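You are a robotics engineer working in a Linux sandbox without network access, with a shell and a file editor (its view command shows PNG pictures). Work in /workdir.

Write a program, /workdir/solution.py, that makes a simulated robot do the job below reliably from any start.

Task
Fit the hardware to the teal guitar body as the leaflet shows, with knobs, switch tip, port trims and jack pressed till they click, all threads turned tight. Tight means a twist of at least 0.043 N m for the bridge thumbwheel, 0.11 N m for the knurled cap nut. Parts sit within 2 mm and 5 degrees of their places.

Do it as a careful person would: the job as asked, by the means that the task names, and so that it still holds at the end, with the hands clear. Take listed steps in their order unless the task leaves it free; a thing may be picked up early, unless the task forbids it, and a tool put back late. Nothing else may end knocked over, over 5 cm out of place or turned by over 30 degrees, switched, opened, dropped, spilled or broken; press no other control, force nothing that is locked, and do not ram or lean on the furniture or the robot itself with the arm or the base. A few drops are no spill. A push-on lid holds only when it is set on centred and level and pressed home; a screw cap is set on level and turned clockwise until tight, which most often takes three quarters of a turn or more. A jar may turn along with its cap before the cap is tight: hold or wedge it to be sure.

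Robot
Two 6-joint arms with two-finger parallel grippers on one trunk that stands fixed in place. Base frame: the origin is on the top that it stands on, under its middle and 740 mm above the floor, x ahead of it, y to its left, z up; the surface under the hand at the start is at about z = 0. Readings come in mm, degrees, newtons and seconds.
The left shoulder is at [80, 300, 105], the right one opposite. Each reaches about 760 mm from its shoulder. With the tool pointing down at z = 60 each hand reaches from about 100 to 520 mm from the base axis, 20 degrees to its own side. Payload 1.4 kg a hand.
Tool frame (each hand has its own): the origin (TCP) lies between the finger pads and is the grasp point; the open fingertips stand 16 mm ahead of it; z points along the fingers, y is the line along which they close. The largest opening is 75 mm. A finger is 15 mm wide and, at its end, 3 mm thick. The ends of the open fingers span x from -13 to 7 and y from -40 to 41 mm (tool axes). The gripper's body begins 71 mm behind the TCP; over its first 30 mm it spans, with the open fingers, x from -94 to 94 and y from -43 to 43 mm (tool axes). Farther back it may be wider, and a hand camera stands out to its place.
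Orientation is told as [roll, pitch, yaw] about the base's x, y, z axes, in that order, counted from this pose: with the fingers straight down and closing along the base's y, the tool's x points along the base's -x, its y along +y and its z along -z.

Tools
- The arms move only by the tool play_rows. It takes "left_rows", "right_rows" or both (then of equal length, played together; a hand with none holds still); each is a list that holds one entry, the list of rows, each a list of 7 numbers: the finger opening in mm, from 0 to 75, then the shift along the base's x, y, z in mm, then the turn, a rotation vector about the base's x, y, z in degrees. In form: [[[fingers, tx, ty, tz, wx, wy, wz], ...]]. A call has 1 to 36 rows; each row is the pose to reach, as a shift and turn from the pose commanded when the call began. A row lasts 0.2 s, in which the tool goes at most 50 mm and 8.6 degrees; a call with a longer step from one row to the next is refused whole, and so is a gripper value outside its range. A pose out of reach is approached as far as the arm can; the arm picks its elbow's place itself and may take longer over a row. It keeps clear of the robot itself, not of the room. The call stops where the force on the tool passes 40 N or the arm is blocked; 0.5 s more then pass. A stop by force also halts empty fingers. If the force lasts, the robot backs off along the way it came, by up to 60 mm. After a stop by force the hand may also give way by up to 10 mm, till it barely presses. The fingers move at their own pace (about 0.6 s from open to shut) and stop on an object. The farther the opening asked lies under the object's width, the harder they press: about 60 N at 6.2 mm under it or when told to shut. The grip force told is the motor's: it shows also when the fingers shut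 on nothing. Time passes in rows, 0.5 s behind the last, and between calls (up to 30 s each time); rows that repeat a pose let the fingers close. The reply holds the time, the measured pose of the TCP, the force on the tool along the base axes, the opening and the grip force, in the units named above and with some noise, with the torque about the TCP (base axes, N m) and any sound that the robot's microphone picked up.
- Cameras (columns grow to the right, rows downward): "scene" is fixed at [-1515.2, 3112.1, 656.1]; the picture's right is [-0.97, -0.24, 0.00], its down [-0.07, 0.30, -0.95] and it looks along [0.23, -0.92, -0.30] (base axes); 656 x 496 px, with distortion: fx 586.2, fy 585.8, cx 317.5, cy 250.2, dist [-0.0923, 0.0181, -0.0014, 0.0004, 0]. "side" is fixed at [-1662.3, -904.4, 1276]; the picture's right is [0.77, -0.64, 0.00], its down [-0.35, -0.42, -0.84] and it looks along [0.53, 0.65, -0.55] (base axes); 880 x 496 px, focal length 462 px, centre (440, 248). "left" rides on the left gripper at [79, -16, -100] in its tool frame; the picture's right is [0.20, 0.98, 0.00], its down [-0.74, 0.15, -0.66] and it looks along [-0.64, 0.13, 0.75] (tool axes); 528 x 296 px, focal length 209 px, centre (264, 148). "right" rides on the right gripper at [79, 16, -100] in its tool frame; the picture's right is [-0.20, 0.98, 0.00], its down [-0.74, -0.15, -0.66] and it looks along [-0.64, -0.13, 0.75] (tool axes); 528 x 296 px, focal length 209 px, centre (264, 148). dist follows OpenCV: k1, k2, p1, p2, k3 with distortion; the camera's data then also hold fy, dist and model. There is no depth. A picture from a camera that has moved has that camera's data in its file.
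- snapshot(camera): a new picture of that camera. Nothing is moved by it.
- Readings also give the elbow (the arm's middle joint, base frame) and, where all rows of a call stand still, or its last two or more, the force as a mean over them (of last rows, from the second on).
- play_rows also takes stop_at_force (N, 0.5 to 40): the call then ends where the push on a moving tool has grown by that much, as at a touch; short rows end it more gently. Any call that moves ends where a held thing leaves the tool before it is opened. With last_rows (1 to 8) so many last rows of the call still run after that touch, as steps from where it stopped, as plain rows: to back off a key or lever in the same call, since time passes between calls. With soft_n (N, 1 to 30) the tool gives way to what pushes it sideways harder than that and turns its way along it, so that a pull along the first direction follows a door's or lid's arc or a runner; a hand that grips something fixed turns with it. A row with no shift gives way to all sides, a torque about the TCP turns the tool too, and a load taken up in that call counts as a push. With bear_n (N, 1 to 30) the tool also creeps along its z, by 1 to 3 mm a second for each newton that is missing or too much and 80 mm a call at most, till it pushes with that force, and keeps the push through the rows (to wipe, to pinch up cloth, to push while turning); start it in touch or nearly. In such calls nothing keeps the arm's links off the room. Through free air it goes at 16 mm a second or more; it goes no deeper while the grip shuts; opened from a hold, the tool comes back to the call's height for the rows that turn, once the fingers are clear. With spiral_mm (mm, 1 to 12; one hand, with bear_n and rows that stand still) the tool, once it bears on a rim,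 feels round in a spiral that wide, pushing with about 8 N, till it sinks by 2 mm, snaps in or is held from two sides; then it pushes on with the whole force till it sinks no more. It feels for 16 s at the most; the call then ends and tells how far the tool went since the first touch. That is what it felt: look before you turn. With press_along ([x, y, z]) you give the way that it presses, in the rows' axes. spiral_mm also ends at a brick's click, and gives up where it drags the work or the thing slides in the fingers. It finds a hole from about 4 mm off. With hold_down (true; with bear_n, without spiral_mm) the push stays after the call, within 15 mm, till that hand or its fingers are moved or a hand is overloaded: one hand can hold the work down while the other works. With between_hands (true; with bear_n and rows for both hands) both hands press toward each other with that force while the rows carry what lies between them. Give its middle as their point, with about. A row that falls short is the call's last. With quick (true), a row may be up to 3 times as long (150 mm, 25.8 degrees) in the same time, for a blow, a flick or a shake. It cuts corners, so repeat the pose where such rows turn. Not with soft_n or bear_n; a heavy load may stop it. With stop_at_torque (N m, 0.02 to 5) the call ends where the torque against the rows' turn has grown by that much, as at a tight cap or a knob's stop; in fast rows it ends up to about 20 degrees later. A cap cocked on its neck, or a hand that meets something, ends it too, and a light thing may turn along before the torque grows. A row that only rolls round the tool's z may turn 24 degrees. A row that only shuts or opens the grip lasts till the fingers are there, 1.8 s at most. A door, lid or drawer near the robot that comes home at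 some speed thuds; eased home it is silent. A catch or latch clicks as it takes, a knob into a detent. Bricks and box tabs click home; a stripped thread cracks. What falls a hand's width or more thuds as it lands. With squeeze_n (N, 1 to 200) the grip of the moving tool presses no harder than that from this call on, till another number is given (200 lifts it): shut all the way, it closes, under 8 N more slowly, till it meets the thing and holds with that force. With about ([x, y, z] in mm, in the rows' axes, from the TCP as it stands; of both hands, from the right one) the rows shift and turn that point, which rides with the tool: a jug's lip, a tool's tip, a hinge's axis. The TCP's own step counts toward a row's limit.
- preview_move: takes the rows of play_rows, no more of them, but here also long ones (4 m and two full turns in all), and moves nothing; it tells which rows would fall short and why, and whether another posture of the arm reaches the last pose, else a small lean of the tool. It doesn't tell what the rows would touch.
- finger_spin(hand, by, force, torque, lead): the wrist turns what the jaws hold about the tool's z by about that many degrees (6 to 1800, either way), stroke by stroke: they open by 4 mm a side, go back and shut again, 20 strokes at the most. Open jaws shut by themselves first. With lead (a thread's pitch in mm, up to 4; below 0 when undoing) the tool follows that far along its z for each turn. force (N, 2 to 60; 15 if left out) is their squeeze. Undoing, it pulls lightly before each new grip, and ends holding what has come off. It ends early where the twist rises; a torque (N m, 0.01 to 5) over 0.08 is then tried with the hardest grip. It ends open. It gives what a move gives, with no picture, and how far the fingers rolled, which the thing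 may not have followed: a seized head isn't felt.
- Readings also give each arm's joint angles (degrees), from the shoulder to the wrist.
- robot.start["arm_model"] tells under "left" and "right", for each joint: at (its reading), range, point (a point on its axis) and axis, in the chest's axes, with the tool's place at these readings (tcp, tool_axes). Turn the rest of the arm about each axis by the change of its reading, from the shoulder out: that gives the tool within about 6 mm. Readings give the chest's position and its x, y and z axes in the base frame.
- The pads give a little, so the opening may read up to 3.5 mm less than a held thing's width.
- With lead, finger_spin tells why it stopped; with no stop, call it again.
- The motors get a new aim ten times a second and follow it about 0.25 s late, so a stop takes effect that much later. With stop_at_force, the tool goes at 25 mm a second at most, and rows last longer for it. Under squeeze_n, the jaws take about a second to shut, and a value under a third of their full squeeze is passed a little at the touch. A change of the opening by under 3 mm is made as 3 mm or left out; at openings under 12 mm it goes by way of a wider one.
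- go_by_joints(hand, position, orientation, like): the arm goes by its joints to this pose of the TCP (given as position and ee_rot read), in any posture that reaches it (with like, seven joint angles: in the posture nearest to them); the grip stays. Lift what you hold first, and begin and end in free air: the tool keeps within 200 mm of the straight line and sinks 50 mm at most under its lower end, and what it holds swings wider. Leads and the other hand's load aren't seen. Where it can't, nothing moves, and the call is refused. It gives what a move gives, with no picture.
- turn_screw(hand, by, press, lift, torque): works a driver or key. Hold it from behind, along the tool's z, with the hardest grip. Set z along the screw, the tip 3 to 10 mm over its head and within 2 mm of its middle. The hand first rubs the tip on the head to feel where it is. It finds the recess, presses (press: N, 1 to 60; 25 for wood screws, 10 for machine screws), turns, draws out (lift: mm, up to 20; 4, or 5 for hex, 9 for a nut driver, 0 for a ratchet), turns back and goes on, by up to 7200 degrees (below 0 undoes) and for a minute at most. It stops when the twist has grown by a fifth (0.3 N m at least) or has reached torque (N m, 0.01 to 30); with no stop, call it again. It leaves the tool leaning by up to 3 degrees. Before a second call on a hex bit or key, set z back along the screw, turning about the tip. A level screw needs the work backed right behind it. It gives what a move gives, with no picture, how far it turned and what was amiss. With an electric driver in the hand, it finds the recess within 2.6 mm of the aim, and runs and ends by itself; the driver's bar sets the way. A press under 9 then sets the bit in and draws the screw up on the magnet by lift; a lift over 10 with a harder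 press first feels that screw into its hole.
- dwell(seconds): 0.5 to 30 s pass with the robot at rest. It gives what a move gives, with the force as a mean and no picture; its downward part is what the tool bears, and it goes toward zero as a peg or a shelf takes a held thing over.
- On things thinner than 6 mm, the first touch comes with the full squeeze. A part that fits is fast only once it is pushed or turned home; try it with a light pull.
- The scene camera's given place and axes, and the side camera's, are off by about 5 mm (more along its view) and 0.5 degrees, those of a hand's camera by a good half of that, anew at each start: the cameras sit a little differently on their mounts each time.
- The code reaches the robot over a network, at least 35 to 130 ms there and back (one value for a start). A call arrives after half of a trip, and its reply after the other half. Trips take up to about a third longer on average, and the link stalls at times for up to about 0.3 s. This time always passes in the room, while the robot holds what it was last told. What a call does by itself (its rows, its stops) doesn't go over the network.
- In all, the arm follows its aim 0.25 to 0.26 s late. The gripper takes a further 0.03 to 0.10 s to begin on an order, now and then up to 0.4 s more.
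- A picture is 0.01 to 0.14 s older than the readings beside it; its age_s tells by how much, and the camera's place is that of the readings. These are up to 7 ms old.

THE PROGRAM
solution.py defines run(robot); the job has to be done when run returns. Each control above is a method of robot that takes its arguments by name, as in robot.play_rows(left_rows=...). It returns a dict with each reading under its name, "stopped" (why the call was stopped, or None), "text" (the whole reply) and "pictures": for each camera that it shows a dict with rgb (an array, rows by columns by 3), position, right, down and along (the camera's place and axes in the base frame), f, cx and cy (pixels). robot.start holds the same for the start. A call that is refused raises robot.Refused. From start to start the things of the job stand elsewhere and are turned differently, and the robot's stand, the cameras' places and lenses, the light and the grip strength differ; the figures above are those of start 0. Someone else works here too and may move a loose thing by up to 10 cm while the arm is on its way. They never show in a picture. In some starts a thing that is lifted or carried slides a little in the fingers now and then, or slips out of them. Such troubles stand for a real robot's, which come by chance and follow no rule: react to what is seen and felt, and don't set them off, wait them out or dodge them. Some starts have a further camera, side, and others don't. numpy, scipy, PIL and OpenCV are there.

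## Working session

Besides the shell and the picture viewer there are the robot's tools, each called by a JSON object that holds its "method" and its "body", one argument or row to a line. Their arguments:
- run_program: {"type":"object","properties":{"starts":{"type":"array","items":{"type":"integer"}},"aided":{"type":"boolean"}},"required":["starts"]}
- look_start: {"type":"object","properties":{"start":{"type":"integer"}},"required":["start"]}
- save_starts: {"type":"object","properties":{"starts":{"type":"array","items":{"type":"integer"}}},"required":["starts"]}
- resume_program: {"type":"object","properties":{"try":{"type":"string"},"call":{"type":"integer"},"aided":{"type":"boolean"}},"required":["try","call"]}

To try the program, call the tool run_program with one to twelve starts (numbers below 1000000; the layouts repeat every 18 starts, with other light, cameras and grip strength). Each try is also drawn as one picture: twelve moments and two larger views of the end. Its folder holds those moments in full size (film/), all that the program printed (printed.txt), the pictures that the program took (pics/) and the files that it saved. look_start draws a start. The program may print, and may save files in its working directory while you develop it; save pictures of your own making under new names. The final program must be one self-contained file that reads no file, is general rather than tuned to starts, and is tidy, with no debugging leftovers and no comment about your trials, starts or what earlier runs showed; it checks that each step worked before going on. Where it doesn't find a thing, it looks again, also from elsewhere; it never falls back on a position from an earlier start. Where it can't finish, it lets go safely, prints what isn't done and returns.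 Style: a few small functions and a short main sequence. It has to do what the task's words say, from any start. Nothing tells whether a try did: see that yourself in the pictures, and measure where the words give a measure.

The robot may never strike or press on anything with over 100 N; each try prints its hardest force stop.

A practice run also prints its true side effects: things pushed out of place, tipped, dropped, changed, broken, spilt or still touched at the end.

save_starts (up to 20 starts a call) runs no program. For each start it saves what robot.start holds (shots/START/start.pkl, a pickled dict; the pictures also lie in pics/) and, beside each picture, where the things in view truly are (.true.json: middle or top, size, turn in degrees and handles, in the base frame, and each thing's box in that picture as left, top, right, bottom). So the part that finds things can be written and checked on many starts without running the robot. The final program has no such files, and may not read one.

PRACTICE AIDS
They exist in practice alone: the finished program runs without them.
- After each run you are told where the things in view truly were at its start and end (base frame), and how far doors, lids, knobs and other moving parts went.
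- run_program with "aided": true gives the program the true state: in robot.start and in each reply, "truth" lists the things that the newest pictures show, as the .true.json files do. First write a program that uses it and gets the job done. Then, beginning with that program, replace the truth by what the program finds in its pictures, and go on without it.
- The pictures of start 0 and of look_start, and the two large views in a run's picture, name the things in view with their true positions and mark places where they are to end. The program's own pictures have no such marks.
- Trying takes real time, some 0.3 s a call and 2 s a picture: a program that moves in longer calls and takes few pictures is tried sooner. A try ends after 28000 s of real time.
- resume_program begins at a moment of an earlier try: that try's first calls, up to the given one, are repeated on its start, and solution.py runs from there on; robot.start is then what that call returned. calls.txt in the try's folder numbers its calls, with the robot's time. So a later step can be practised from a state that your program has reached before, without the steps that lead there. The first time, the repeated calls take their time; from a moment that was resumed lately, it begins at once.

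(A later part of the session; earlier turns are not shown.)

```bash
cd /workdir; wc -l src/*.py; cat src/p1_geo.py src/p2_shapes.py
```

```text
  138 src/p1_geo.py
  186 src/p2_shapes.py
  239 src/p3_vision.py
  145 src/p4_gauge.py
  272 src/p5_scene.py
  261 src/p6_arm.py
  153 src/p7_cell.py
  156 src/p8a_plan.py
  418 src/p8b_skills.py
   36 src/p9_main.py
 2004 total
"""Fits the hardware to the teal guitar body, in the order of the leaflet.

Lengths are in mm, angles in degrees, poses are 4 x 4 matrices. The world frame is the base frame.
Only the hand cameras are used.
"""
import copy
from contextlib import suppress
from dataclasses import dataclass, field, replace
from functools import cache

import cv2
import numpy as np
from numpy.linalg import inv
from scipy.linalg import block_diag
from scipy.spatial.transform import Rotation


class Trouble(Exception):
    """A step did not work."""


# ------------------------------------------------------------------------------------ poses

def pose(shift=(0, 0, 0), turn=(0, 0, 0)):
    """The pose of a shift and a rotation vector."""
    T = np.eye(4)
    T[:3, :3] = cv2.Rodrigues(np.radians(np.asarray(turn, float)))[0]
    T[:3, 3] = shift
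    return T


def flat(x=0, y=0, z=0, yaw=0):
    return pose((x, y, z), (0, 0, yaw))


def twist(T):
    """Shift and rotation vector of a pose."""
    return np.concatenate([T[..., :3, 3], Rotation.from_matrix(T[..., :3, :3]).as_rotvec(degrees=True)], -1)


def adjoint(T):
    """The matrix that takes small twists from a pose's own axes to those that it is given in."""
    A = np.zeros(T.shape[:-2] + (6, 6))
    A[..., :3, :3] = A[..., 3:, 3:] = T[..., :3, :3]
    A[..., :3, 3:] = np.radians(np.cross(T[..., :3, 3:], T[..., :3, :3], axis=-2))
    return A


def carry(T, points):
    """Points moved by a pose, or by each of a row of poses."""
    return np.asarray(points, float) @ T[..., :3, :3].swapaxes(-1, -2) + (T[:, None] if T.ndim > 2 else T)[..., :3, 3]


def step_to(A, B):
    """Shift and turn from pose A to pose B, in the axes that both are given in."""
    return np.r_[B[:3, 3] - A[:3, 3], twist(B @ inv(A))[3:]]


def stepped(T, step):
    out = pose(turn=step[3:]) @ T
    out[:3, 3] = T[:3, 3] + step[:3]
    return out


def yaw_of(T):
    return np.degrees(np.arctan2(T[1, 0], T[0, 0]))


def tilt_of(T):
    return np.degrees(np.arccos(np.clip(T[..., 2, 2], -1, 1)))


def norm(v):
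    return np.linalg.norm(v, axis=-1)


def ramp(value, zero, one):
    return np.clip((value - zero) / (one - zero), 0, 1)


def raised_to(points, z):
    return np.concatenate([points, np.full(points.shape[:-1] + (1,), z)], -1)


def grid(*axes):
    return np.stack(np.meshgrid(*axes, indexing='ij'), -1).reshape(-1, len(axes))


# ------------------------------------------------------------------------------------ kinematics

DOWN = pose(turn=(0, 180, 0))
SHOULDERS = {'left': flat(60, 300, 105), 'right': flat(60, -300, 105)}
LOWEST = np.array([-148, -88, -90, -88, -88, -118])
HIGHEST = np.array([148, 118, 175, 88, 88, 118])
LINKS = ((0, 0, 0), (20, 0, 0), (0, 0, 264), (245, 0, 60), (0, 0, -74), (0, 0, 0))
AXES = np.eye(3)[[2, 1, 1, 1, 0, 2]]
UPRIGHT = np.array([0, 0, 90, 90, 0, 0])
STRAIGHT = np.degrees(np.arctan2(60, 245))   # the elbow's angle in the stretched arm
WRIST_TO_TOOL = flat(-44, 0, -166.3) @ DOWN


def chain(joints):
    """Poses of the six links and of the tool, seen from the shoulder, for rows of joint angles."""
    angles = np.radians(np.atleast_2d(joints) - UPRIGHT)
    frames, T = [], np.eye(4)
    for link, axis, angle in zip(LINKS, AXES, angles.T[:, :, None, None]):
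        cross = np.cross(np.eye(3), axis)
        joint = np.tile(pose(link), (len(angle), 1, 1))
        joint[:, :3, :3] += np.sin(angle) * cross + (1 - np.cos(angle)) * cross @ cross
        T = T @ joint
        frames.append(T)
    return frames + [T @ WRIST_TO_TOOL]


def solve_joints(tools):
    """Joint angles for tool poses seen from the shoulder; where the arm is too short, it is stretched."""
    x, y, z, _ = np.moveaxis(tools @ inv(WRIST_TO_TOOL), (-2, -1), (0, 1))
    swing = np.arctan2(y[3], x[3])
    x, y = x * np.cos(swing) + y * np.sin(swing), y * np.cos(swing) - x * np.sin(swing)
    pitch = np.arctan2(x[2], z[2])
    out, up = x[3] + 74 * np.sin(pitch) - 20, z[3] + 74 * np.cos(pitch)
    upper, fore = 264, np.hypot(245, 60)
    bend = np.arccos(np.clip((out ** 2 + up ** 2 - upper ** 2 - fore ** 2) / (2 * upper * fore), -1, 1))
    shoulder = np.arctan2(out, up) - np.arctan2(fore * np.sin(bend), upper + fore * np.cos(bend))
    elbow = bend + np.radians(STRAIGHT)
    return np.degrees(np.stack([swing, shoulder, elbow, pitch + np.pi - shoulder - elbow,
                                -np.arcsin(np.clip(y[2], -1, 1)), np.arctan2(y[0], y[1])], -1))


def room_in(joints):
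    """How far the joints are from their nearest limit; each 2 mm that the arm can still stretch count as a degree."""
    spare = 516 * (1 - np.cos(np.radians(joints[..., 2] - STRAIGHT) / 2))
    return np.minimum(np.minimum(joints - LOWEST, HIGHEST - joints).min(-1), (spare - 1) / 2)


def aimed(place, heading, tilt, bank=0):
    """The tool at a place, leaning by tilt toward heading, where its camera then looks too."""
    return flat(*place, heading) @ pose(turn=(0, -tilt, 0)) @ pose(turn=(bank, 0, 0)) @ DOWN


# ------------------------------------------------------------------------------------ shapes

# An edge's tone: how its inside differs from its outside in log brightness, redness and blueness,
# on the bench and on the teal lacquer.
ANY, LIGHT, DARK, GOLD, WARM, COOL = range(6)
TONES = np.array([[(0, 0, 0), (1, -0.5, 0.5), (-1, -1, 1), (0, 0.3, -0.7), (0, 0.7, 0), (0.3, -1, 1)],
                  [(0, 0, 0), (0.6, 0.7, 0), (-0.6, 0.7, 0), (0, 0.5, -0.5), (0, 0.7, 0), (0.2, 0.8, 0)]])
GLARE = np.array([0.3, -0.6, 0])


@dataclass
class Piece:
    """A convex solid or a flat mark. Its outline in a picture is an edge, unless tone is None."""
    points: np.ndarray
    tone: int
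    solid: bool = True


def block(x, y, half_x, half_y, corner, profile, tone):
    """A box with round corners; profile lists heights, or (height, inset) pairs."""
    rings, arc = [], np.linspace(0, 90, 4 if corner < 4 else 8)
    angles = np.radians(np.concatenate([arc + 90 * k for k in range(4)]))
    signs = np.repeat([(1, 1), (-1, 1), (-1, -1), (1, -1)], len(arc), axis=0)
    for level in profile:
        z, inset = level if isinstance(level, tuple) else (level, 0)
        ring = ((x, y) + signs * (half_x - corner, half_y - corner)
                + (corner - inset) * np.c_[np.cos(angles), np.sin(angles)])
        rings.append(np.c_[ring, np.full(len(ring), z)])
    return Piece(np.vstack(rings), tone, len(profile) > 1)


def drum(x, y, radius, profile, tone):
    return block(x, y, radius, radius, radius, profile, tone)


def shiny(piece):
    """A solid whose sides mirror what is around it, so that only its top face makes an edge."""
    return [Piece(piece.points[piece.points[:, 2] == piece.points[:, 2].max()], piece.tone, False), Piece(piece.points, None)]


def poles(z, tone):
    return [drum(x, y, 2.4, [z], tone) for x, y in grid([-9.5, 9.5], range(-25, 26, 10))]


def trim(radius):
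    return [drum(0, 0, radius, [(12, 1.2), 13.3, 13.9, (15, 1)], GOLD), drum(0, 0, radius - 3.2, [(0, 1), 1.5, 12], GOLD),
            drum(0, 0, radius - 5.8, [15], DARK)]


def sunk(shape, level):
    """What shows of a shape that is sunk into a surface at this height."""
    return [Piece(np.maximum(piece.points, (-999, -999, level)), piece.tone, piece.solid)
            for piece in shape if piece.points[:, 2].max() > level]


@dataclass
class Grip:
    """Where the fingertips go on a part at rest, and how wide it is there; heading 0 closes along y."""
    point: tuple
    heading: float
    width: float
    cost: float = 0


@dataclass(eq=False)
class Kind:
    """A sort of thing. It looks the same in so many turns about its z axis."""
    name: str
    shape: list
    turns: int
    grips: list = field(default_factory=list)

    def __post_init__(self):
        self.points = np.vstack([piece.points for piece in self.shape])
        self.height, self.radius = self.points[:, 2].max(), norm(self.points[:, :2]).max()


def end_grips(y, z, width):
    return [Grip((0, end, z), 90, width, OFF_CENTRE) for end in (y, -y)]


ROUND = 24
OFF_CENTRE = 120   # the cost of a grip that only serves to bring a part nearer
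BODY_TOP = 38
CAVITIES = [(0, 0), (0, -84)]
SLOT, JACK_HOLE = (-95.1, 48), (-137.1, 63)
LARGE_PORT, SMALL_PORTS = (108.1, 26), [(116.1, 65.1), (93.1, -18)]
POSTS, STUDS = [(37, 45), (-37, 45)], [(42, 100), (-42, 100)]
SHAFTS, LEVER = [(0, y) for y in (63.4, 32.4, 1.4, -29.6)], (0, -63.5)
OUTLINE = np.array([(129, -182), (110, -195), (-31, -183), (-98, -137), (-151, 6), (-160, 47), (-160, 74),
                    (-153, 103), (-138, 130), (-116, 151), (-92, 163), (-56, 171), (38, 172), (114, 154),
                    (140, 138), (157, 119), (172, 85), (173, 45), (135, -167)])

BODY = Kind('guitar body', [
    *[block(*at, 35.7, 20, 3, [0], WARM) for at in CAVITIES], block(*SLOT, 12.8, 75.6, 5, [0], WARM),
    *[drum(*at, 12.3, [0], WARM) for at in SMALL_PORTS], drum(*LARGE_PORT, 16.3, [0], WARM),
    drum(*JACK_HOLE, 7.6, [0], ANY),
    *[drum(*at, 6.1, [0, 2.2], WARM) for at in POSTS], *[drum(*at, 2.1, [2.2, 20], None) for at in POSTS],
    *[drum(*at, 7.1, [0, 3.3], WARM) for at in STUDS], *[drum(*at, 3, [3.3, 20], None) for at in STUDS],
    Piece(np.array([(*at, z) for at in OUTLINE for z in (-BODY_TOP, -0.1)]), None)], 1)
BOARD = Kind('peg board', [block(0, 0, 20, 125, 1, [0, 14], GOLD), drum(0, 100, 7.5, [14], DARK)], 1)
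PICKUP_GRIPS = [Grip((0, 0, 14), 90, 38), Grip((0, 0, 14), 0, 70, 60), *end_grips(14, 14, 38)]
BLACK = Kind('black pickup', [block(0, 0, 19, 34.8, 6, [2, 22.8], DARK), block(0, 0, 19, 35, 1, [0, 2], None),
                              *poles(23.1, LIGHT)], 2, PICKUP_GRIPS)
SILVER = Kind('silver pickup', [*shiny(block(0, 0, 19.1, 35, 4.3, [0, 21.8], LIGHT)), *poles(22, DARK)], 2, PICKUP_GRIPS)
RING = Kind('pickup ring', [block(0, 0, 23, 45.5, 3.3, [7.8], LIGHT), block(0, 0, 19.55, 35.35, 2, [7.8], DARK),
                            *[block(x, 0, 1.7, 43, 1, [0, 7.8], None) for x in (21.3, -21.3)],
                            *[block(0, y, 22, 5.1, 1, [0, 7.8], None) for y in (40.4, -40.4)]], 2,
            [Grip((0, 0, 2), 90, 46), *end_grips(34, 2, 46)])
TAILPIECE = Kind('tailpiece', [*shiny(block(0, 0, 9, 51, 9, [0, 8], COOL)), block(0, 0, 7.5, 30.5, 1.5, [8, 10.5, (12, 1.4)], None),
                               *[drum(0, y, 3.3, [8], DARK) for y in (42, -42)]], 2,
                 [Grip((0, 0, 2), 90, 18), *end_grips(22, 2, 18)])
BRIDGE = Kind('bridge', [*shiny(block(0, 0, 6.5, 43.5, 6.5, [0, 8], GOLD)), block(0, 0, 3, 29, 1, [8, 12], None),
                         *[drum(0, y, 2.2, [8], DARK) for y in (37, -37)]], 2,
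              [Grip((0, 0, 2), 90, 13), *end_grips(24, 2, 13)])
PANEL = Kind('control panel', [
    *shiny(block(0, 0, 17.5, 88, 17.5, [18, 20], COOL)), block(0, 0, 11.8, 74.6, 5, [0, 18], None),
    *[drum(*at, 2.9, [22.5, 33.5, (34.7, 1.2)], GOLD) for at in SHAFTS], *[drum(*at, 5.7, [20, 22.5], DARK) for at in SHAFTS],
    drum(*LEVER, 7.8, [20, 23], DARK), drum(*LEVER, 4.5, [23, 26], ANY), drum(*LEVER, 1.7, [26, 37], None)], 1,
    [Grip((*at, 24), heading, 6, OFF_CENTRE * (at != SHAFTS[2])) for at in SHAFTS[1:] for heading in range(0, 360, 30)])
KNOB = Kind('knob', [drum(0, 0, 9.45, [0, 14.4, (17, 1.2), (17.8, 2.4)], DARK)], ROUND, [Grip((0, 0, 6), 0, 19)])
NUT = Kind('cap nut', [drum(0, 0, 8, [0, 11.7, (13.8, 1)], ANY), drum(0, 0, 7, [13.8], ANY)], ROUND, [Grip((0, 0, 4), 0, 16)])
WHEEL = Kind('thumbwheel', [drum(0, 0, 8.8, [0, 5.5], GOLD), drum(0, 0, 2.7, [5.5], DARK), drum(0, 0, 8.8, [5.5], GOLD)], ROUND,
             [Grip((0, 0, 1), 0, 18)])
TIP = Kind('switch tip', [drum(0, 0, 4.9, [(0, 0.7), 9.6, 13.4, (16.3, 1.2), (17.1, 2.4)], GOLD)], ROUND,
           [Grip((0, 0, 4), 0, 10)])
JACK = Kind('jack', [drum(0, 0, 7.3, [(0, 0.8), 1.5, 21], ANY), drum(0, 0, 11, [21, 23.5], ANY),
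                     drum(0, 0, 7.5, [23.5, 29.5], ANY), drum(0, 0, 2.9, [29.5], DARK)], ROUND, [Grip((0, 0, 18), 0, 22)])
LARGE_TRIM = Kind('large port trim', trim(19.5), ROUND, [Grip((0, 0, 9), 0, 39)])
SMALL_TRIM = Kind('small port trim', trim(15.5), ROUND, [Grip((0, 0, 9), 0, 31)])
PEGS = [(kind, flat(0, y, 20)) for kind, y in zip((WHEEL, WHEEL, NUT, NUT, TIP), range(-100, 100, 40))]
COLOURS = {BOARD: (0.45, 0.24, -0.38), BLACK: (-0.42, 0.04, -0.04), SILVER: (0.35, 0.06, -0.07), RING: (0.2, 0.15, -0.2),
           TAILPIECE: (0.33, 0.05, -0.08), BRIDGE: (0.34, 0.17, -0.5), PANEL: (0.33, 0.04, -0.07), KNOB: (-0.6, 0.11, -0.08),
           NUT: (0.15, 0.1, -0.1), WHEEL: (0.4, 0.2, -0.5), TIP: (0.2, 0.43, -0.75), JACK: (0.1, 0.09, -0.09),
           LARGE_TRIM: (0, 0.15, -0.38), SMALL_TRIM: (0, 0.15, -0.38)}
STOCK = {BOARD: 1, BLACK: 1, SILVER: 1, RING: 2, TAILPIECE: 1, BRIDGE: 1, PANEL: 1, KNOB: 4, JACK: 1,
         LARGE_TRIM: 1, SMALL_TRIM: 2}


@dataclass(eq=False)
class Rest:
    """A way in which a kind of thing lies on the bench, with the grips that it then offers."""
    kind: Kind
    pose: np.ndarray
    turns: int
    grips: list


UPRIGHTS = {kind: Rest(kind, np.eye(4), kind.turns, kind.grips) for kind in (*STOCK, NUT, WHEEL, TIP)}
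LYING_JACK = Rest(JACK, flat(z=9.7) @ pose(turn=(0, 80.5, 0)) @ flat(z=-15), 1,
                  [Grip((7.2, 0, 5.5), heading, 22) for heading in (0, 180)])
RESTS = [*UPRIGHTS.values(), LYING_JACK]

# A finger in sections across z; each has its corners on the camera's side and on the far side.
FINGER = np.array([[(5.9, 0, 14.3), (5.9, 3, 14.3), (-6.3, 0, 14.3), (-6.3, 3, 14.3)],
                   [(5.8, 0, -11.2), (5.8, 7.3, -11.2), (-27.4, 0.6, -11.2), (-27.4, 7.3, -11.2)],
                   [(5.8, 3.1, -55), (5.8, 25.5, -55), (-69.6, 3.9, -55), (-69.6, 15, -55)]])
FINGERTIP = 16


def hand_shape(gap):
    """The fingers and the palm, as the hand's camera sees them."""
    finger, root = FINGER + (0, gap / 2, 0), grid([-70, 8], gap / 2 + np.array([3, 29]), [-53, -75])
    return [*[Piece(np.vstack(finger[k:k + 2]) * (1, side, 1), DARK) for side in (1, -1) for k in (0, 1)],
            *[Piece(root * (1, side, 1), None) for side in (1, -1)], Piece(grid([-94, -3], [-62, 62], [-85, -61]), None)]


@cache
def finger_points(gap):
    """Points all over the fingers."""
    points = []
    for z in (FINGERTIP, 12, 7, 1, -6, -15, -27, -41, -55):
        near, far = np.transpose([np.interp(-z, -FINGER[:, 0, 2], c) for c in FINGER.reshape(3, 12).T]).reshape(2, 2, 3)
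        points.append(np.linspace(near, far, 6).reshape(-1, 3) * (1, 1, 0) + (0, gap / 2, z))
    return np.vstack([np.vstack(points) * (1, side, 1) for side in (1, -1)])


@cache
def palm_points(side):
    """Points all over the gripper's body and its camera, which sits to one side."""
    across = side + np.linspace(-22, 22, 4)
    return np.vstack([grid(np.linspace(-94, 10, 7), np.linspace(-45, 45, 7), [-65, -100]),
                      grid([30, 55], across, [-100]), grid([80, 98], across, [-86]), grid([113], across, [-103, -125]),
                      grid([-80, -44, -8], [-35, 0, 35], [-130, -165, -200])])
```

```bash
cd /workdir; cat src/p3_vision.py src/p4_gauge.py
```

```text
# ------------------------------------------------------------------------------------ pictures

BENCH_HUE, TEAL_HUE = np.array([0.22, -0.19]), np.array([-0.48, -0.04])


def log_colour(rgb):
    """Log brightness, redness and blueness."""
    red, green, blue = np.moveaxis(np.log(np.maximum(rgb, 0) + 6), -1, 0)
    return np.stack([(red + green) / 2, red - green, blue - green], -1)


def sample(image, pixels):
    pixels = (pixels - 0.5).astype(np.float32)
    return cv2.remap(image, pixels[..., 0], pixels[..., 1], cv2.INTER_LINEAR, borderMode=cv2.BORDER_REPLICATE)


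def hull_of(pixels):
    return cv2.convexHull(pixels.astype(np.float32))[:, 0]


def within(polygon, pixels, margin):
    """Which pixels lie within margin of a convex polygon."""
    sides = np.roll(polygon, -1, 0) - polygon
    out = np.c_[sides[:, 1], -sides[:, 0]] / np.maximum(norm(sides), 1e-9)[:, None]
    return (pixels @ out.T - (polygon * out).sum(1) < margin).all(1)


def paint(image, pixels, value, margin=0):
    """Fills the convex hull of pixels, and a margin around it."""
    hull = ((hull_of(pixels.clip(-9000, 9000)) - 0.5) * 8).astype(np.int32)
    cv2.fillConvexPoly(image, hull, value, shift=3)
    if margin:
        cv2.polylines(image, [hull], True, value, 2 * margin - 1, shift=3)


def clearness(inside, outside, tones):
    """From 0 to 1: how well a step in log colour passes for an edge of a tone."""
    contrast = inside - outside
    signed = (contrast * TONES[(outside[..., 1] < -0.2).astype(int), tones]).sum(-1)
    signed = np.where(tones == ANY, 0.7 * norm(contrast * (1, 1.5, 1.2)), signed)
    signed = np.where(tones == GOLD, np.maximum(signed, contrast @ GLARE), signed)
    return np.tanh(np.maximum(signed - 0.02, 0) / 0.14)


class View:
    """A picture with its camera's pose in the world; hidden marks the pixels to leave out.

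    Its methods take models: lists of (shape, pose) pairs, the upper ones first.
    """

    def __init__(self, picture, camera):
        self.camera = camera
        self.f, self.centre = picture['f'], np.array([picture['cx'], picture['cy']])
        rgb = picture['rgb']
        if picture.get('dist') is not None:
            lens, even = (np.array([[self.f, 0, picture['cx']], [0, fy, picture['cy']], [0, 0, 1]])
                          for fy in (picture.get('fy', self.f), self.f))
            rgb = cv2.undistort(rgb, lens, np.array(picture['dist'], float), None, even)
        self.rgb = cv2.GaussianBlur(rgb.astype(np.float32), (0, 0), 0.5)
        self.size = np.array(rgb.shape[1::-1])
        self.hidden = np.zeros(rgb.shape[:2], np.uint8)
        self.colour, self.cast = log_colour(self.rgb), np.zeros(3)

    def balance(self, cast):
        """Takes out exposure and colour cast, by the bench top and the guitar's lacquer; gives the cast."""
        pixels = grid(np.arange(4, self.size[0], 6), np.arange(4, self.size[1], 6))
        ground = self.on_level(pixels, 20)[:, :2]
        near = (norm(ground - self.camera[:2, 3]) < 400) & (ground[:, 0] > 0) & (ground[:, 0] < 580)
        colours = self.at(self.colour, pixels[near & self.shows(pixels)])
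        off = np.vstack([colours - (0, *BENCH_HUE), colours - (0, *TEAL_HUE)])
        for width in (0.2, 0.14, 0.1, 0.07):
            alike = off[norm(off[:, 1:] - cast[1:]) < width]
            if len(alike) > 60:
                cast = np.median(alike, 0)
        self.colour, self.cast = self.colour - np.float32(cast), cast
        return cast

    def project(self, points):
        local = carry(inv(self.camera), points)
        return self.centre + self.f * local[..., :2] / np.maximum(local[..., 2:], 5)

    def depth(self, points):
        return carry(inv(self.camera), points)[..., 2]

    def on_level(self, pixels, z):
        """The points at height z that pixels show."""
        rays = raised_to((pixels - self.centre) / self.f, 1) @ self.camera[:3, :3].T
        return self.camera[:3, 3] + rays * (z - self.camera[2, 3]) / np.minimum(rays[..., 2:], -1e-3)

    def at(self, image, pixels):
        column, row = np.moveaxis(np.clip(pixels, 0, self.size - 1).astype(int), -1, 0)
        return image[row, column]

    def shows(self, pixels, border=3):
        return ((pixels > border) & (pixels < self.size - border)).all(-1) & (self.at(self.hidden, pixels) == 0)

    def shadow(self, model, margin):
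        """The pixels that the solids of a model cover."""
        mask = np.zeros_like(self.hidden)
        for shape, T in model:
            for points in (carry(T, piece.points) for piece in shape if piece.solid):
                if self.depth(points).max() > 5:
                    paint(mask, self.project(points), 1, margin)
        return mask

    def behind(self, model, margin=2):
        """A copy of this view that leaves out what a model covers."""
        other = copy.copy(self)
        other.hidden = self.hidden | self.shadow(model, margin)
        return other

    def bare(self):
        """The pixels that show the bench top: those that look like the bench around them."""
        colour = cv2.GaussianBlur(self.colour, (0, 0), 0.6)
        off = colour - np.float32((0, *BENCH_HUE))
        bare = (norm(off[..., 1:]) < 0.09) & (off[..., 0] < 0.3) & (off[..., 0] > -1) & (self.hidden == 0)
        for width in (61, 41, 25):
            weight = cv2.erode(bare.astype(np.float32), None)[..., None] + 1e-4
            around = cv2.blur(off * weight, (width, width)) / cv2.blur(weight, (width, width))[..., None]
            around *= cv2.blur(weight, (width, width))[..., None] > 0.02
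            odd = off - around
            bare = ((norm(odd[..., 1:] * (1, 0.8)) < 0.075) & (odd[..., 0] < 0.2) & (odd[..., 0] > -0.4)
                    & (norm(off[..., 1:]) < 0.16) & (self.hidden == 0))
        return bare

    def teal(self):
        return norm(self.colour[..., 1:] - TEAL_HUE) < 0.25

    def edges(self, model, spacing=1.6):
        """Points along the visible edges of a model: places, pixels, outward normals and tones."""
        found, nearer = [np.zeros((0, 8))], []
        for shape, T in model:
            eye = carry(inv(T), self.camera[:3, 3])
            for piece in sorted(shape, key=lambda p: (abs(eye[2] - p.points[:, 2].mean()), p.solid)):
                points = carry(T, piece.points)
                if not (piece.solid or eye[2] > piece.points[0, 2]) or self.depth(points).min() < 10:
                    continue
                pixels = self.project(points)
                order = cv2.convexHull(pixels.astype(np.float32), returnPoints=False).ravel()
                box = pixels.min(0), pixels.max(0)
                if len(order) < 3 or (box[0] > self.size).any() or (box[1] < 0).any():
                    continue
                if piece.tone is not None:
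                    rows = self.along(points[order], pixels[order], spacing, piece.tone)
                    for hull, least, most in nearer:
                        if (least < box[1]).all() and (most > box[0]).all():
                            rows = rows[~within(hull, rows[:, 3:5], 1.0)]
                    found.append(rows)
                if piece.solid:
                    nearer.append((pixels[order], *box))
        rows = np.vstack(found)
        rows = rows[self.shows(rows[:, 3:5])]
        return rows[:, :3], rows[:, 3:5], rows[:, 5:7], rows[:, 7].astype(int)

    def along(self, points, pixels, spacing, tone):
        sides = np.roll(pixels, -1, 0) - pixels
        ends = np.r_[0, np.cumsum(norm(sides))]
        at = np.linspace(0, ends[-1], int(np.clip(ends[-1] / spacing, 4, 300)), endpoint=False)
        side = np.searchsorted(ends, at, 'right').clip(1, len(sides)) - 1
        length = np.maximum(norm(sides)[side], 1e-9)[:, None]
        places = points[side] + (np.roll(points, -1, 0) - points)[side] * (at - ends[side])[:, None] / length
        return np.c_[places, self.project(places), sides[side, ::-1] * (1, -1) / length, np.full(len(at), tone)]

    def nearest_edges(self, pixels, normals, tones, reach):
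        """For each edge point, how far along its normal the picture's edge lies, and how clear it is."""
        steps = np.arange(-reach - 2, reach + 2.1, 0.5)
        line = pixels[:, None] + steps[:, None] * normals[:, None]
        aside = 0.6 * normals[:, None, ::-1] * (1, -1)
        profile = (sample(self.rgb, line + aside) + sample(self.rgb, line - aside)) / 2
        slope = norm(profile[:, 5:-3] - profile[:, 3:-5])
        colour = log_colour(profile) - self.cast
        clear = clearness(colour[:, 2:-6], colour[:, 6:-2], tones[:, None])[:, 1:-1]
        before, peak, after = slope[:, :-2], slope[:, 1:-1], slope[:, 2:]
        score = clear * (peak >= np.maximum(before, after)) * np.exp(-0.5 * (steps[5:-5] / reach) ** 2)
        best = np.arange(len(pixels)), score.argmax(1)
        between = 0.25 * (before - after)[best] / np.minimum((before - 2 * peak + after)[best], -1e-6)
        return steps[5:-5][best[1]] + between.clip(-0.3, 0.3), clear[best] * (score[best] > 0)


def moved(move, model):
    return [(shape, move @ T) for shape, T in model]


@dataclass
class Match:
    """move brings a model to where a picture shows it; support is the share of its edges found.

    certainty is the inverse covariance of the camera's pose against the model, in the camera's axes.
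    """
    move: np.ndarray
    support: float = 0.0
    count: int = 0
    certainty: np.ndarray = None


def fit(view, model, frame, spread, reaches=(4, 2.5, 1.5, 1.5), start=np.eye(4)):
    """Fits a model to a picture by its edges, beginning with the move start.

    spread tells how far it may lie off, as shifts along and turns about the axes of frame.
    """
    state, prior = np.r_[twist(inv(frame) @ start @ frame), 0], np.diag(1 / np.r_[spread, 0.15] ** 2)
    for reach in reaches:
        now = frame @ pose(state[:3], state[3:6])
        places, pixels, normals, tones = view.edges(moved(now @ inv(frame), model))
        if len(places) < 5:
            return Match(np.eye(4))
        offsets, clear = view.nearest_edges(pixels, normals, tones, reach)
        local = carry(inv(view.camera), places)
        pull = np.c_[normals, -(normals * local[:, :2]).sum(1) / local[:, 2]] * view.f / local[:, 2:]
        pull = pull @ view.camera[:3, :3].T
        slopes = np.c_[pull @ frame[:3, :3], np.radians(np.cross(places - now[:3, 3], pull) @ frame[:3, :3]),
                       np.ones(len(pull))]
        change = np.zeros(7)
        for width in (reach / 2, reach / 3, reach / 4, reach / 4):
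            misses = offsets - state[6] - slopes @ change
            weights = 3 * clear / (1 + (misses / width) ** 2) ** 2
            hold = slopes.T @ (slopes * weights[:, None])
            change += np.linalg.solve(hold + prior, slopes.T @ (weights * misses) - prior @ (state + change))
        state += change
    certainty = hold[:6, :6] - np.outer(hold[6, :6], hold[6, :6]) / (hold[6, 6] + prior[6, 6])
    lever = adjoint(inv(pose(now[:3, 3] - frame[:3, 3]) @ frame) @ view.camera)
    return Match(frame @ pose(state[:3], state[3:6]) @ inv(frame), np.mean(clear * (abs(misses) < 0.8)), len(places),
                 lever.T @ certainty @ lever)


def slide(view, model, pivot, reach):
    """Slides a model over the picture by up to reach pixels; gives the level move that fits best."""
    _, pixels, normals, tones = view.edges(model, spacing=2.5)
    if len(pixels) < 8:
        return np.eye(4)
    pick = slice(None, None, len(pixels) // 120 + 1)
    shifts = grid(*[np.linspace(-reach, reach, min(2 * reach + 1, 31))] * 2)
    at, out = pixels[pick] + shifts[:, None], 1.1 * normals[pick]
    clear = clearness(sample(view.colour, at - out), sample(view.colour, at + out), tones[pick])
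    scores = (clear * view.shows(at)).mean(1) * (1 - 0.1 * (norm(shifts) / reach) ** 2)
    pixel = np.median(pixels, 0)
    return pose(view.on_level(pixel + shifts[scores.argmax()], pivot[2]) - view.on_level(pixel, pivot[2]))


# ------------------------------------------------------------------------------------ calibration

def gravity_torques(joints):
    """Roughly what the arm's own weight puts on each joint, in N m."""
    frames = chain(joints)
    torques = np.zeros((len(frames[0]), 6))
    for link, mass, centre in ((2, 1.5, (140, 0, 50)), (3, 0.9, (0, 0, -50)), (5, 0.7, (-10, 0, -85))):
        place = frames[link][:, :3] @ np.r_[centre, 1]
        for joint in range(link + 1):
            moment = np.cross(place - frames[joint][:, :3, 3], (0, 0, -0.00981 * mass))
            torques[:, joint] += (moment * (frames[joint][:, :3, :3] @ AXES[joint])).sum(1)
    return torques


def bend_causes(joints, ways):
    """What a joint's error goes with: nothing, its load, the load's sign, its last way and its angle."""
    load, angle = gravity_torques(joints), np.radians(joints - (0, 20, 90, 50, 0, 0))
    return np.stack(np.broadcast_arrays(1, load, np.tanh(load / 0.2), ways, np.sin(angle), np.cos(angle) - 1), 1)


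class Gauge:
    """Tells where an arm's tool and camera truly are at given joint readings.

    Six rows of its state weigh the causes of the joints' errors; the last two hold the errors of
    the shoulder's and of the camera's pose.
    """
    USUAL = np.array([[0] * 6, [0, 0.03, 0.07, 0.05, 0, 0], [0, 0.1, 0, 0.1, 0.15, 0],
                      [-0.07, -0.02, 0, 0, -0.04, -0.04], [0] * 6, [0] * 6, [0, 0, 0, 0, -0.4, 0], [0] * 6])
    SPREAD = np.array([[1, 1.5, 2, 3, 2.5, 3.5], [0.01, 0.04, 0.07, 0.1, 0.4, 0.4], [0.01, 0.1, 0.05, 0.12, 0.15, 0.3],
                       [0.04, 0.03, 0.02, 0.02, 0.05, 0.04], [0.3] * 6, [0.3] * 6,
                       [12, 12, 8, 0.3, 0.4, 0.3], [2, 2, 5, 0.3, 0.3, 0.3]])
    NOISE = np.diag(np.repeat([0.3, 0.08], 3) ** 2)

    def __init__(self, shoulder, mount):
        self.shoulder, self.given_mount = shoulder, mount
        self.state, self.doubt = self.USUAL.copy(), np.diag(self.SPREAD.ravel() ** 2)
        self.sightings, self.finger_sightings = [], []

    @property
    def base(self):
        return self.shoulder @ pose(*self.state[6].reshape(2, 3))

    @property
    def mount(self):
        return self.given_mount @ pose(*self.state[7].reshape(2, 3))

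    def bends(self, joints, ways):
        return (bend_causes(joints, ways) * self.state[:6]).sum(1)

    def frames(self, joints, ways=0):
        return self.base @ np.array(chain(joints + self.bends(joints, ways)))

    def joints_for(self, tools, ways=0):
        """The readings at which the tool truly has these poses."""
        true = np.atleast_2d(solve_joints(inv(self.base) @ tools))
        return true - self.bends(true - self.bends(true - self.state[0], ways), ways)

    def room(self, joints):
        """The limits hold both for the readings and for the true angles."""
        return np.minimum(room_in(joints), room_in(joints + self.state[0]))

    def cameras(self, joints, ways):
        """The camera's poses at rows of readings, and how they move with the state."""
        frames = self.frames(joints, ways)
        cameras = frames[-1] @ self.mount
        swings = np.einsum('jnab,jb->naj', adjoint(inv(cameras) @ frames[:6])[..., 3:], AXES)
        bends = swings[:, :, None] * bend_causes(joints, ways)[:, None]
        return cameras, np.concatenate([bends.reshape(-1, 6, 36), adjoint(inv(cameras) @ self.base),
                                        np.tile(np.eye(6), (len(cameras), 1, 1))], 2)

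    def camera_doubt(self, joints):
        """How far the camera may be from where it is reckoned, as a distance and an angle."""
        slopes = self.cameras(joints, 0)[1]
        squares = ((slopes @ self.doubt) * slopes).sum(-1) + np.diag(self.NOISE)
        return np.sqrt(squares.reshape(-1, 2, 3).max(-1)).T.squeeze()

    def weight(self, match):
        """The square root of a match's certainty, less what the arm cannot repeat."""
        weight = match.certainty @ inv(np.eye(6) + self.NOISE @ match.certainty)
        values, vectors = np.linalg.eigh((weight + weight.T) / 2)
        return (vectors * np.sqrt(values.clip(0))).T

    def equations(self, sightings):
        """For each sighting: its place, its misses, and their slopes by the gauge and the place."""
        if not sightings:
            return []
        places, *rest = zip(*sightings)
        joints, ways, seen, weights = map(np.array, rest)
        cameras, slopes = self.cameras(joints, ways)
        poses = np.array([place.pose for place in places])
        slopes = np.concatenate([slopes, -adjoint(inv(cameras) @ poses)[..., [0, 1, 2, 5]]], 2)
        return list(zip(places, np.einsum('nab,nb->na', weights, twist(inv(poses @ seen) @ cameras)), weights @ slopes))

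    def surprise(self, sighting):
        """How far a sighting is from what was expected, in standard deviations."""
        place, misses, slopes = self.equations([sighting])[0]
        spread = slopes @ block_diag(self.doubt, place.doubt) @ slopes.T + np.eye(6)
        return np.sqrt(misses @ np.linalg.solve(spread, misses))


class Place:
    """The level pose of something that lies still; pictures refine its position and yaw.

    merit tells how sure it is what lies there.
    """
    SPREAD = np.array([40, 40, 0.15, 20])

    def __init__(self, level):
        self.first, self.state, self.doubt = level, np.zeros(4), np.diag(self.SPREAD ** 2)
        self.merit = 0.5

    @property
    def pose(self):
        return self.first @ flat(*self.state)


def adjust(gauges, rounds=2):
    """Fits the gauges and the places to all sightings. Their doubts are reckoned from the first place."""
    places = list(dict.fromkeys(sighting[0] for gauge in gauges for sighting in gauge.sightings))
    parts = [*gauges, *places]
    columns = dict(zip(parts, np.split(np.arange(48 * len(gauges) + 4 * len(places)),
                                       np.cumsum([part.state.size for part in parts]))))
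    prior = np.concatenate([part.SPREAD.ravel() for part in parts]) ** -2
    for _ in range(rounds):
        state = np.concatenate([(gauge.state - gauge.USUAL).ravel() for gauge in gauges] + [p.state for p in places])
        hold, pull = np.diag(prior), prior * state
        for gauge in gauges:
            equations = [(columns[gauge][42:], weight @ twist(inv(mount) @ gauge.mount), weight)
                         for mount, weight in gauge.finger_sightings]
            equations += [(np.r_[columns[gauge], columns[place]], misses, slopes)
                          for place, misses, slopes in gauge.equations(gauge.sightings)]
            for own, misses, slopes in equations:
                trust = 1 / (1 + misses @ misses / 12)
                hold[np.ix_(own, own)] += trust * slopes.T @ slopes
                pull[own] += trust * slopes.T @ misses
        change = np.linalg.solve(hold, pull)
        for part, own in columns.items():
            part.state = part.state - change[own].reshape(part.state.shape)
    for place in places[:1]:
        hold[columns[place], columns[place]] += 100
    doubt = inv(hold)
    for part, own in columns.items():
        part.doubt = doubt[np.ix_(own, own)]
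```

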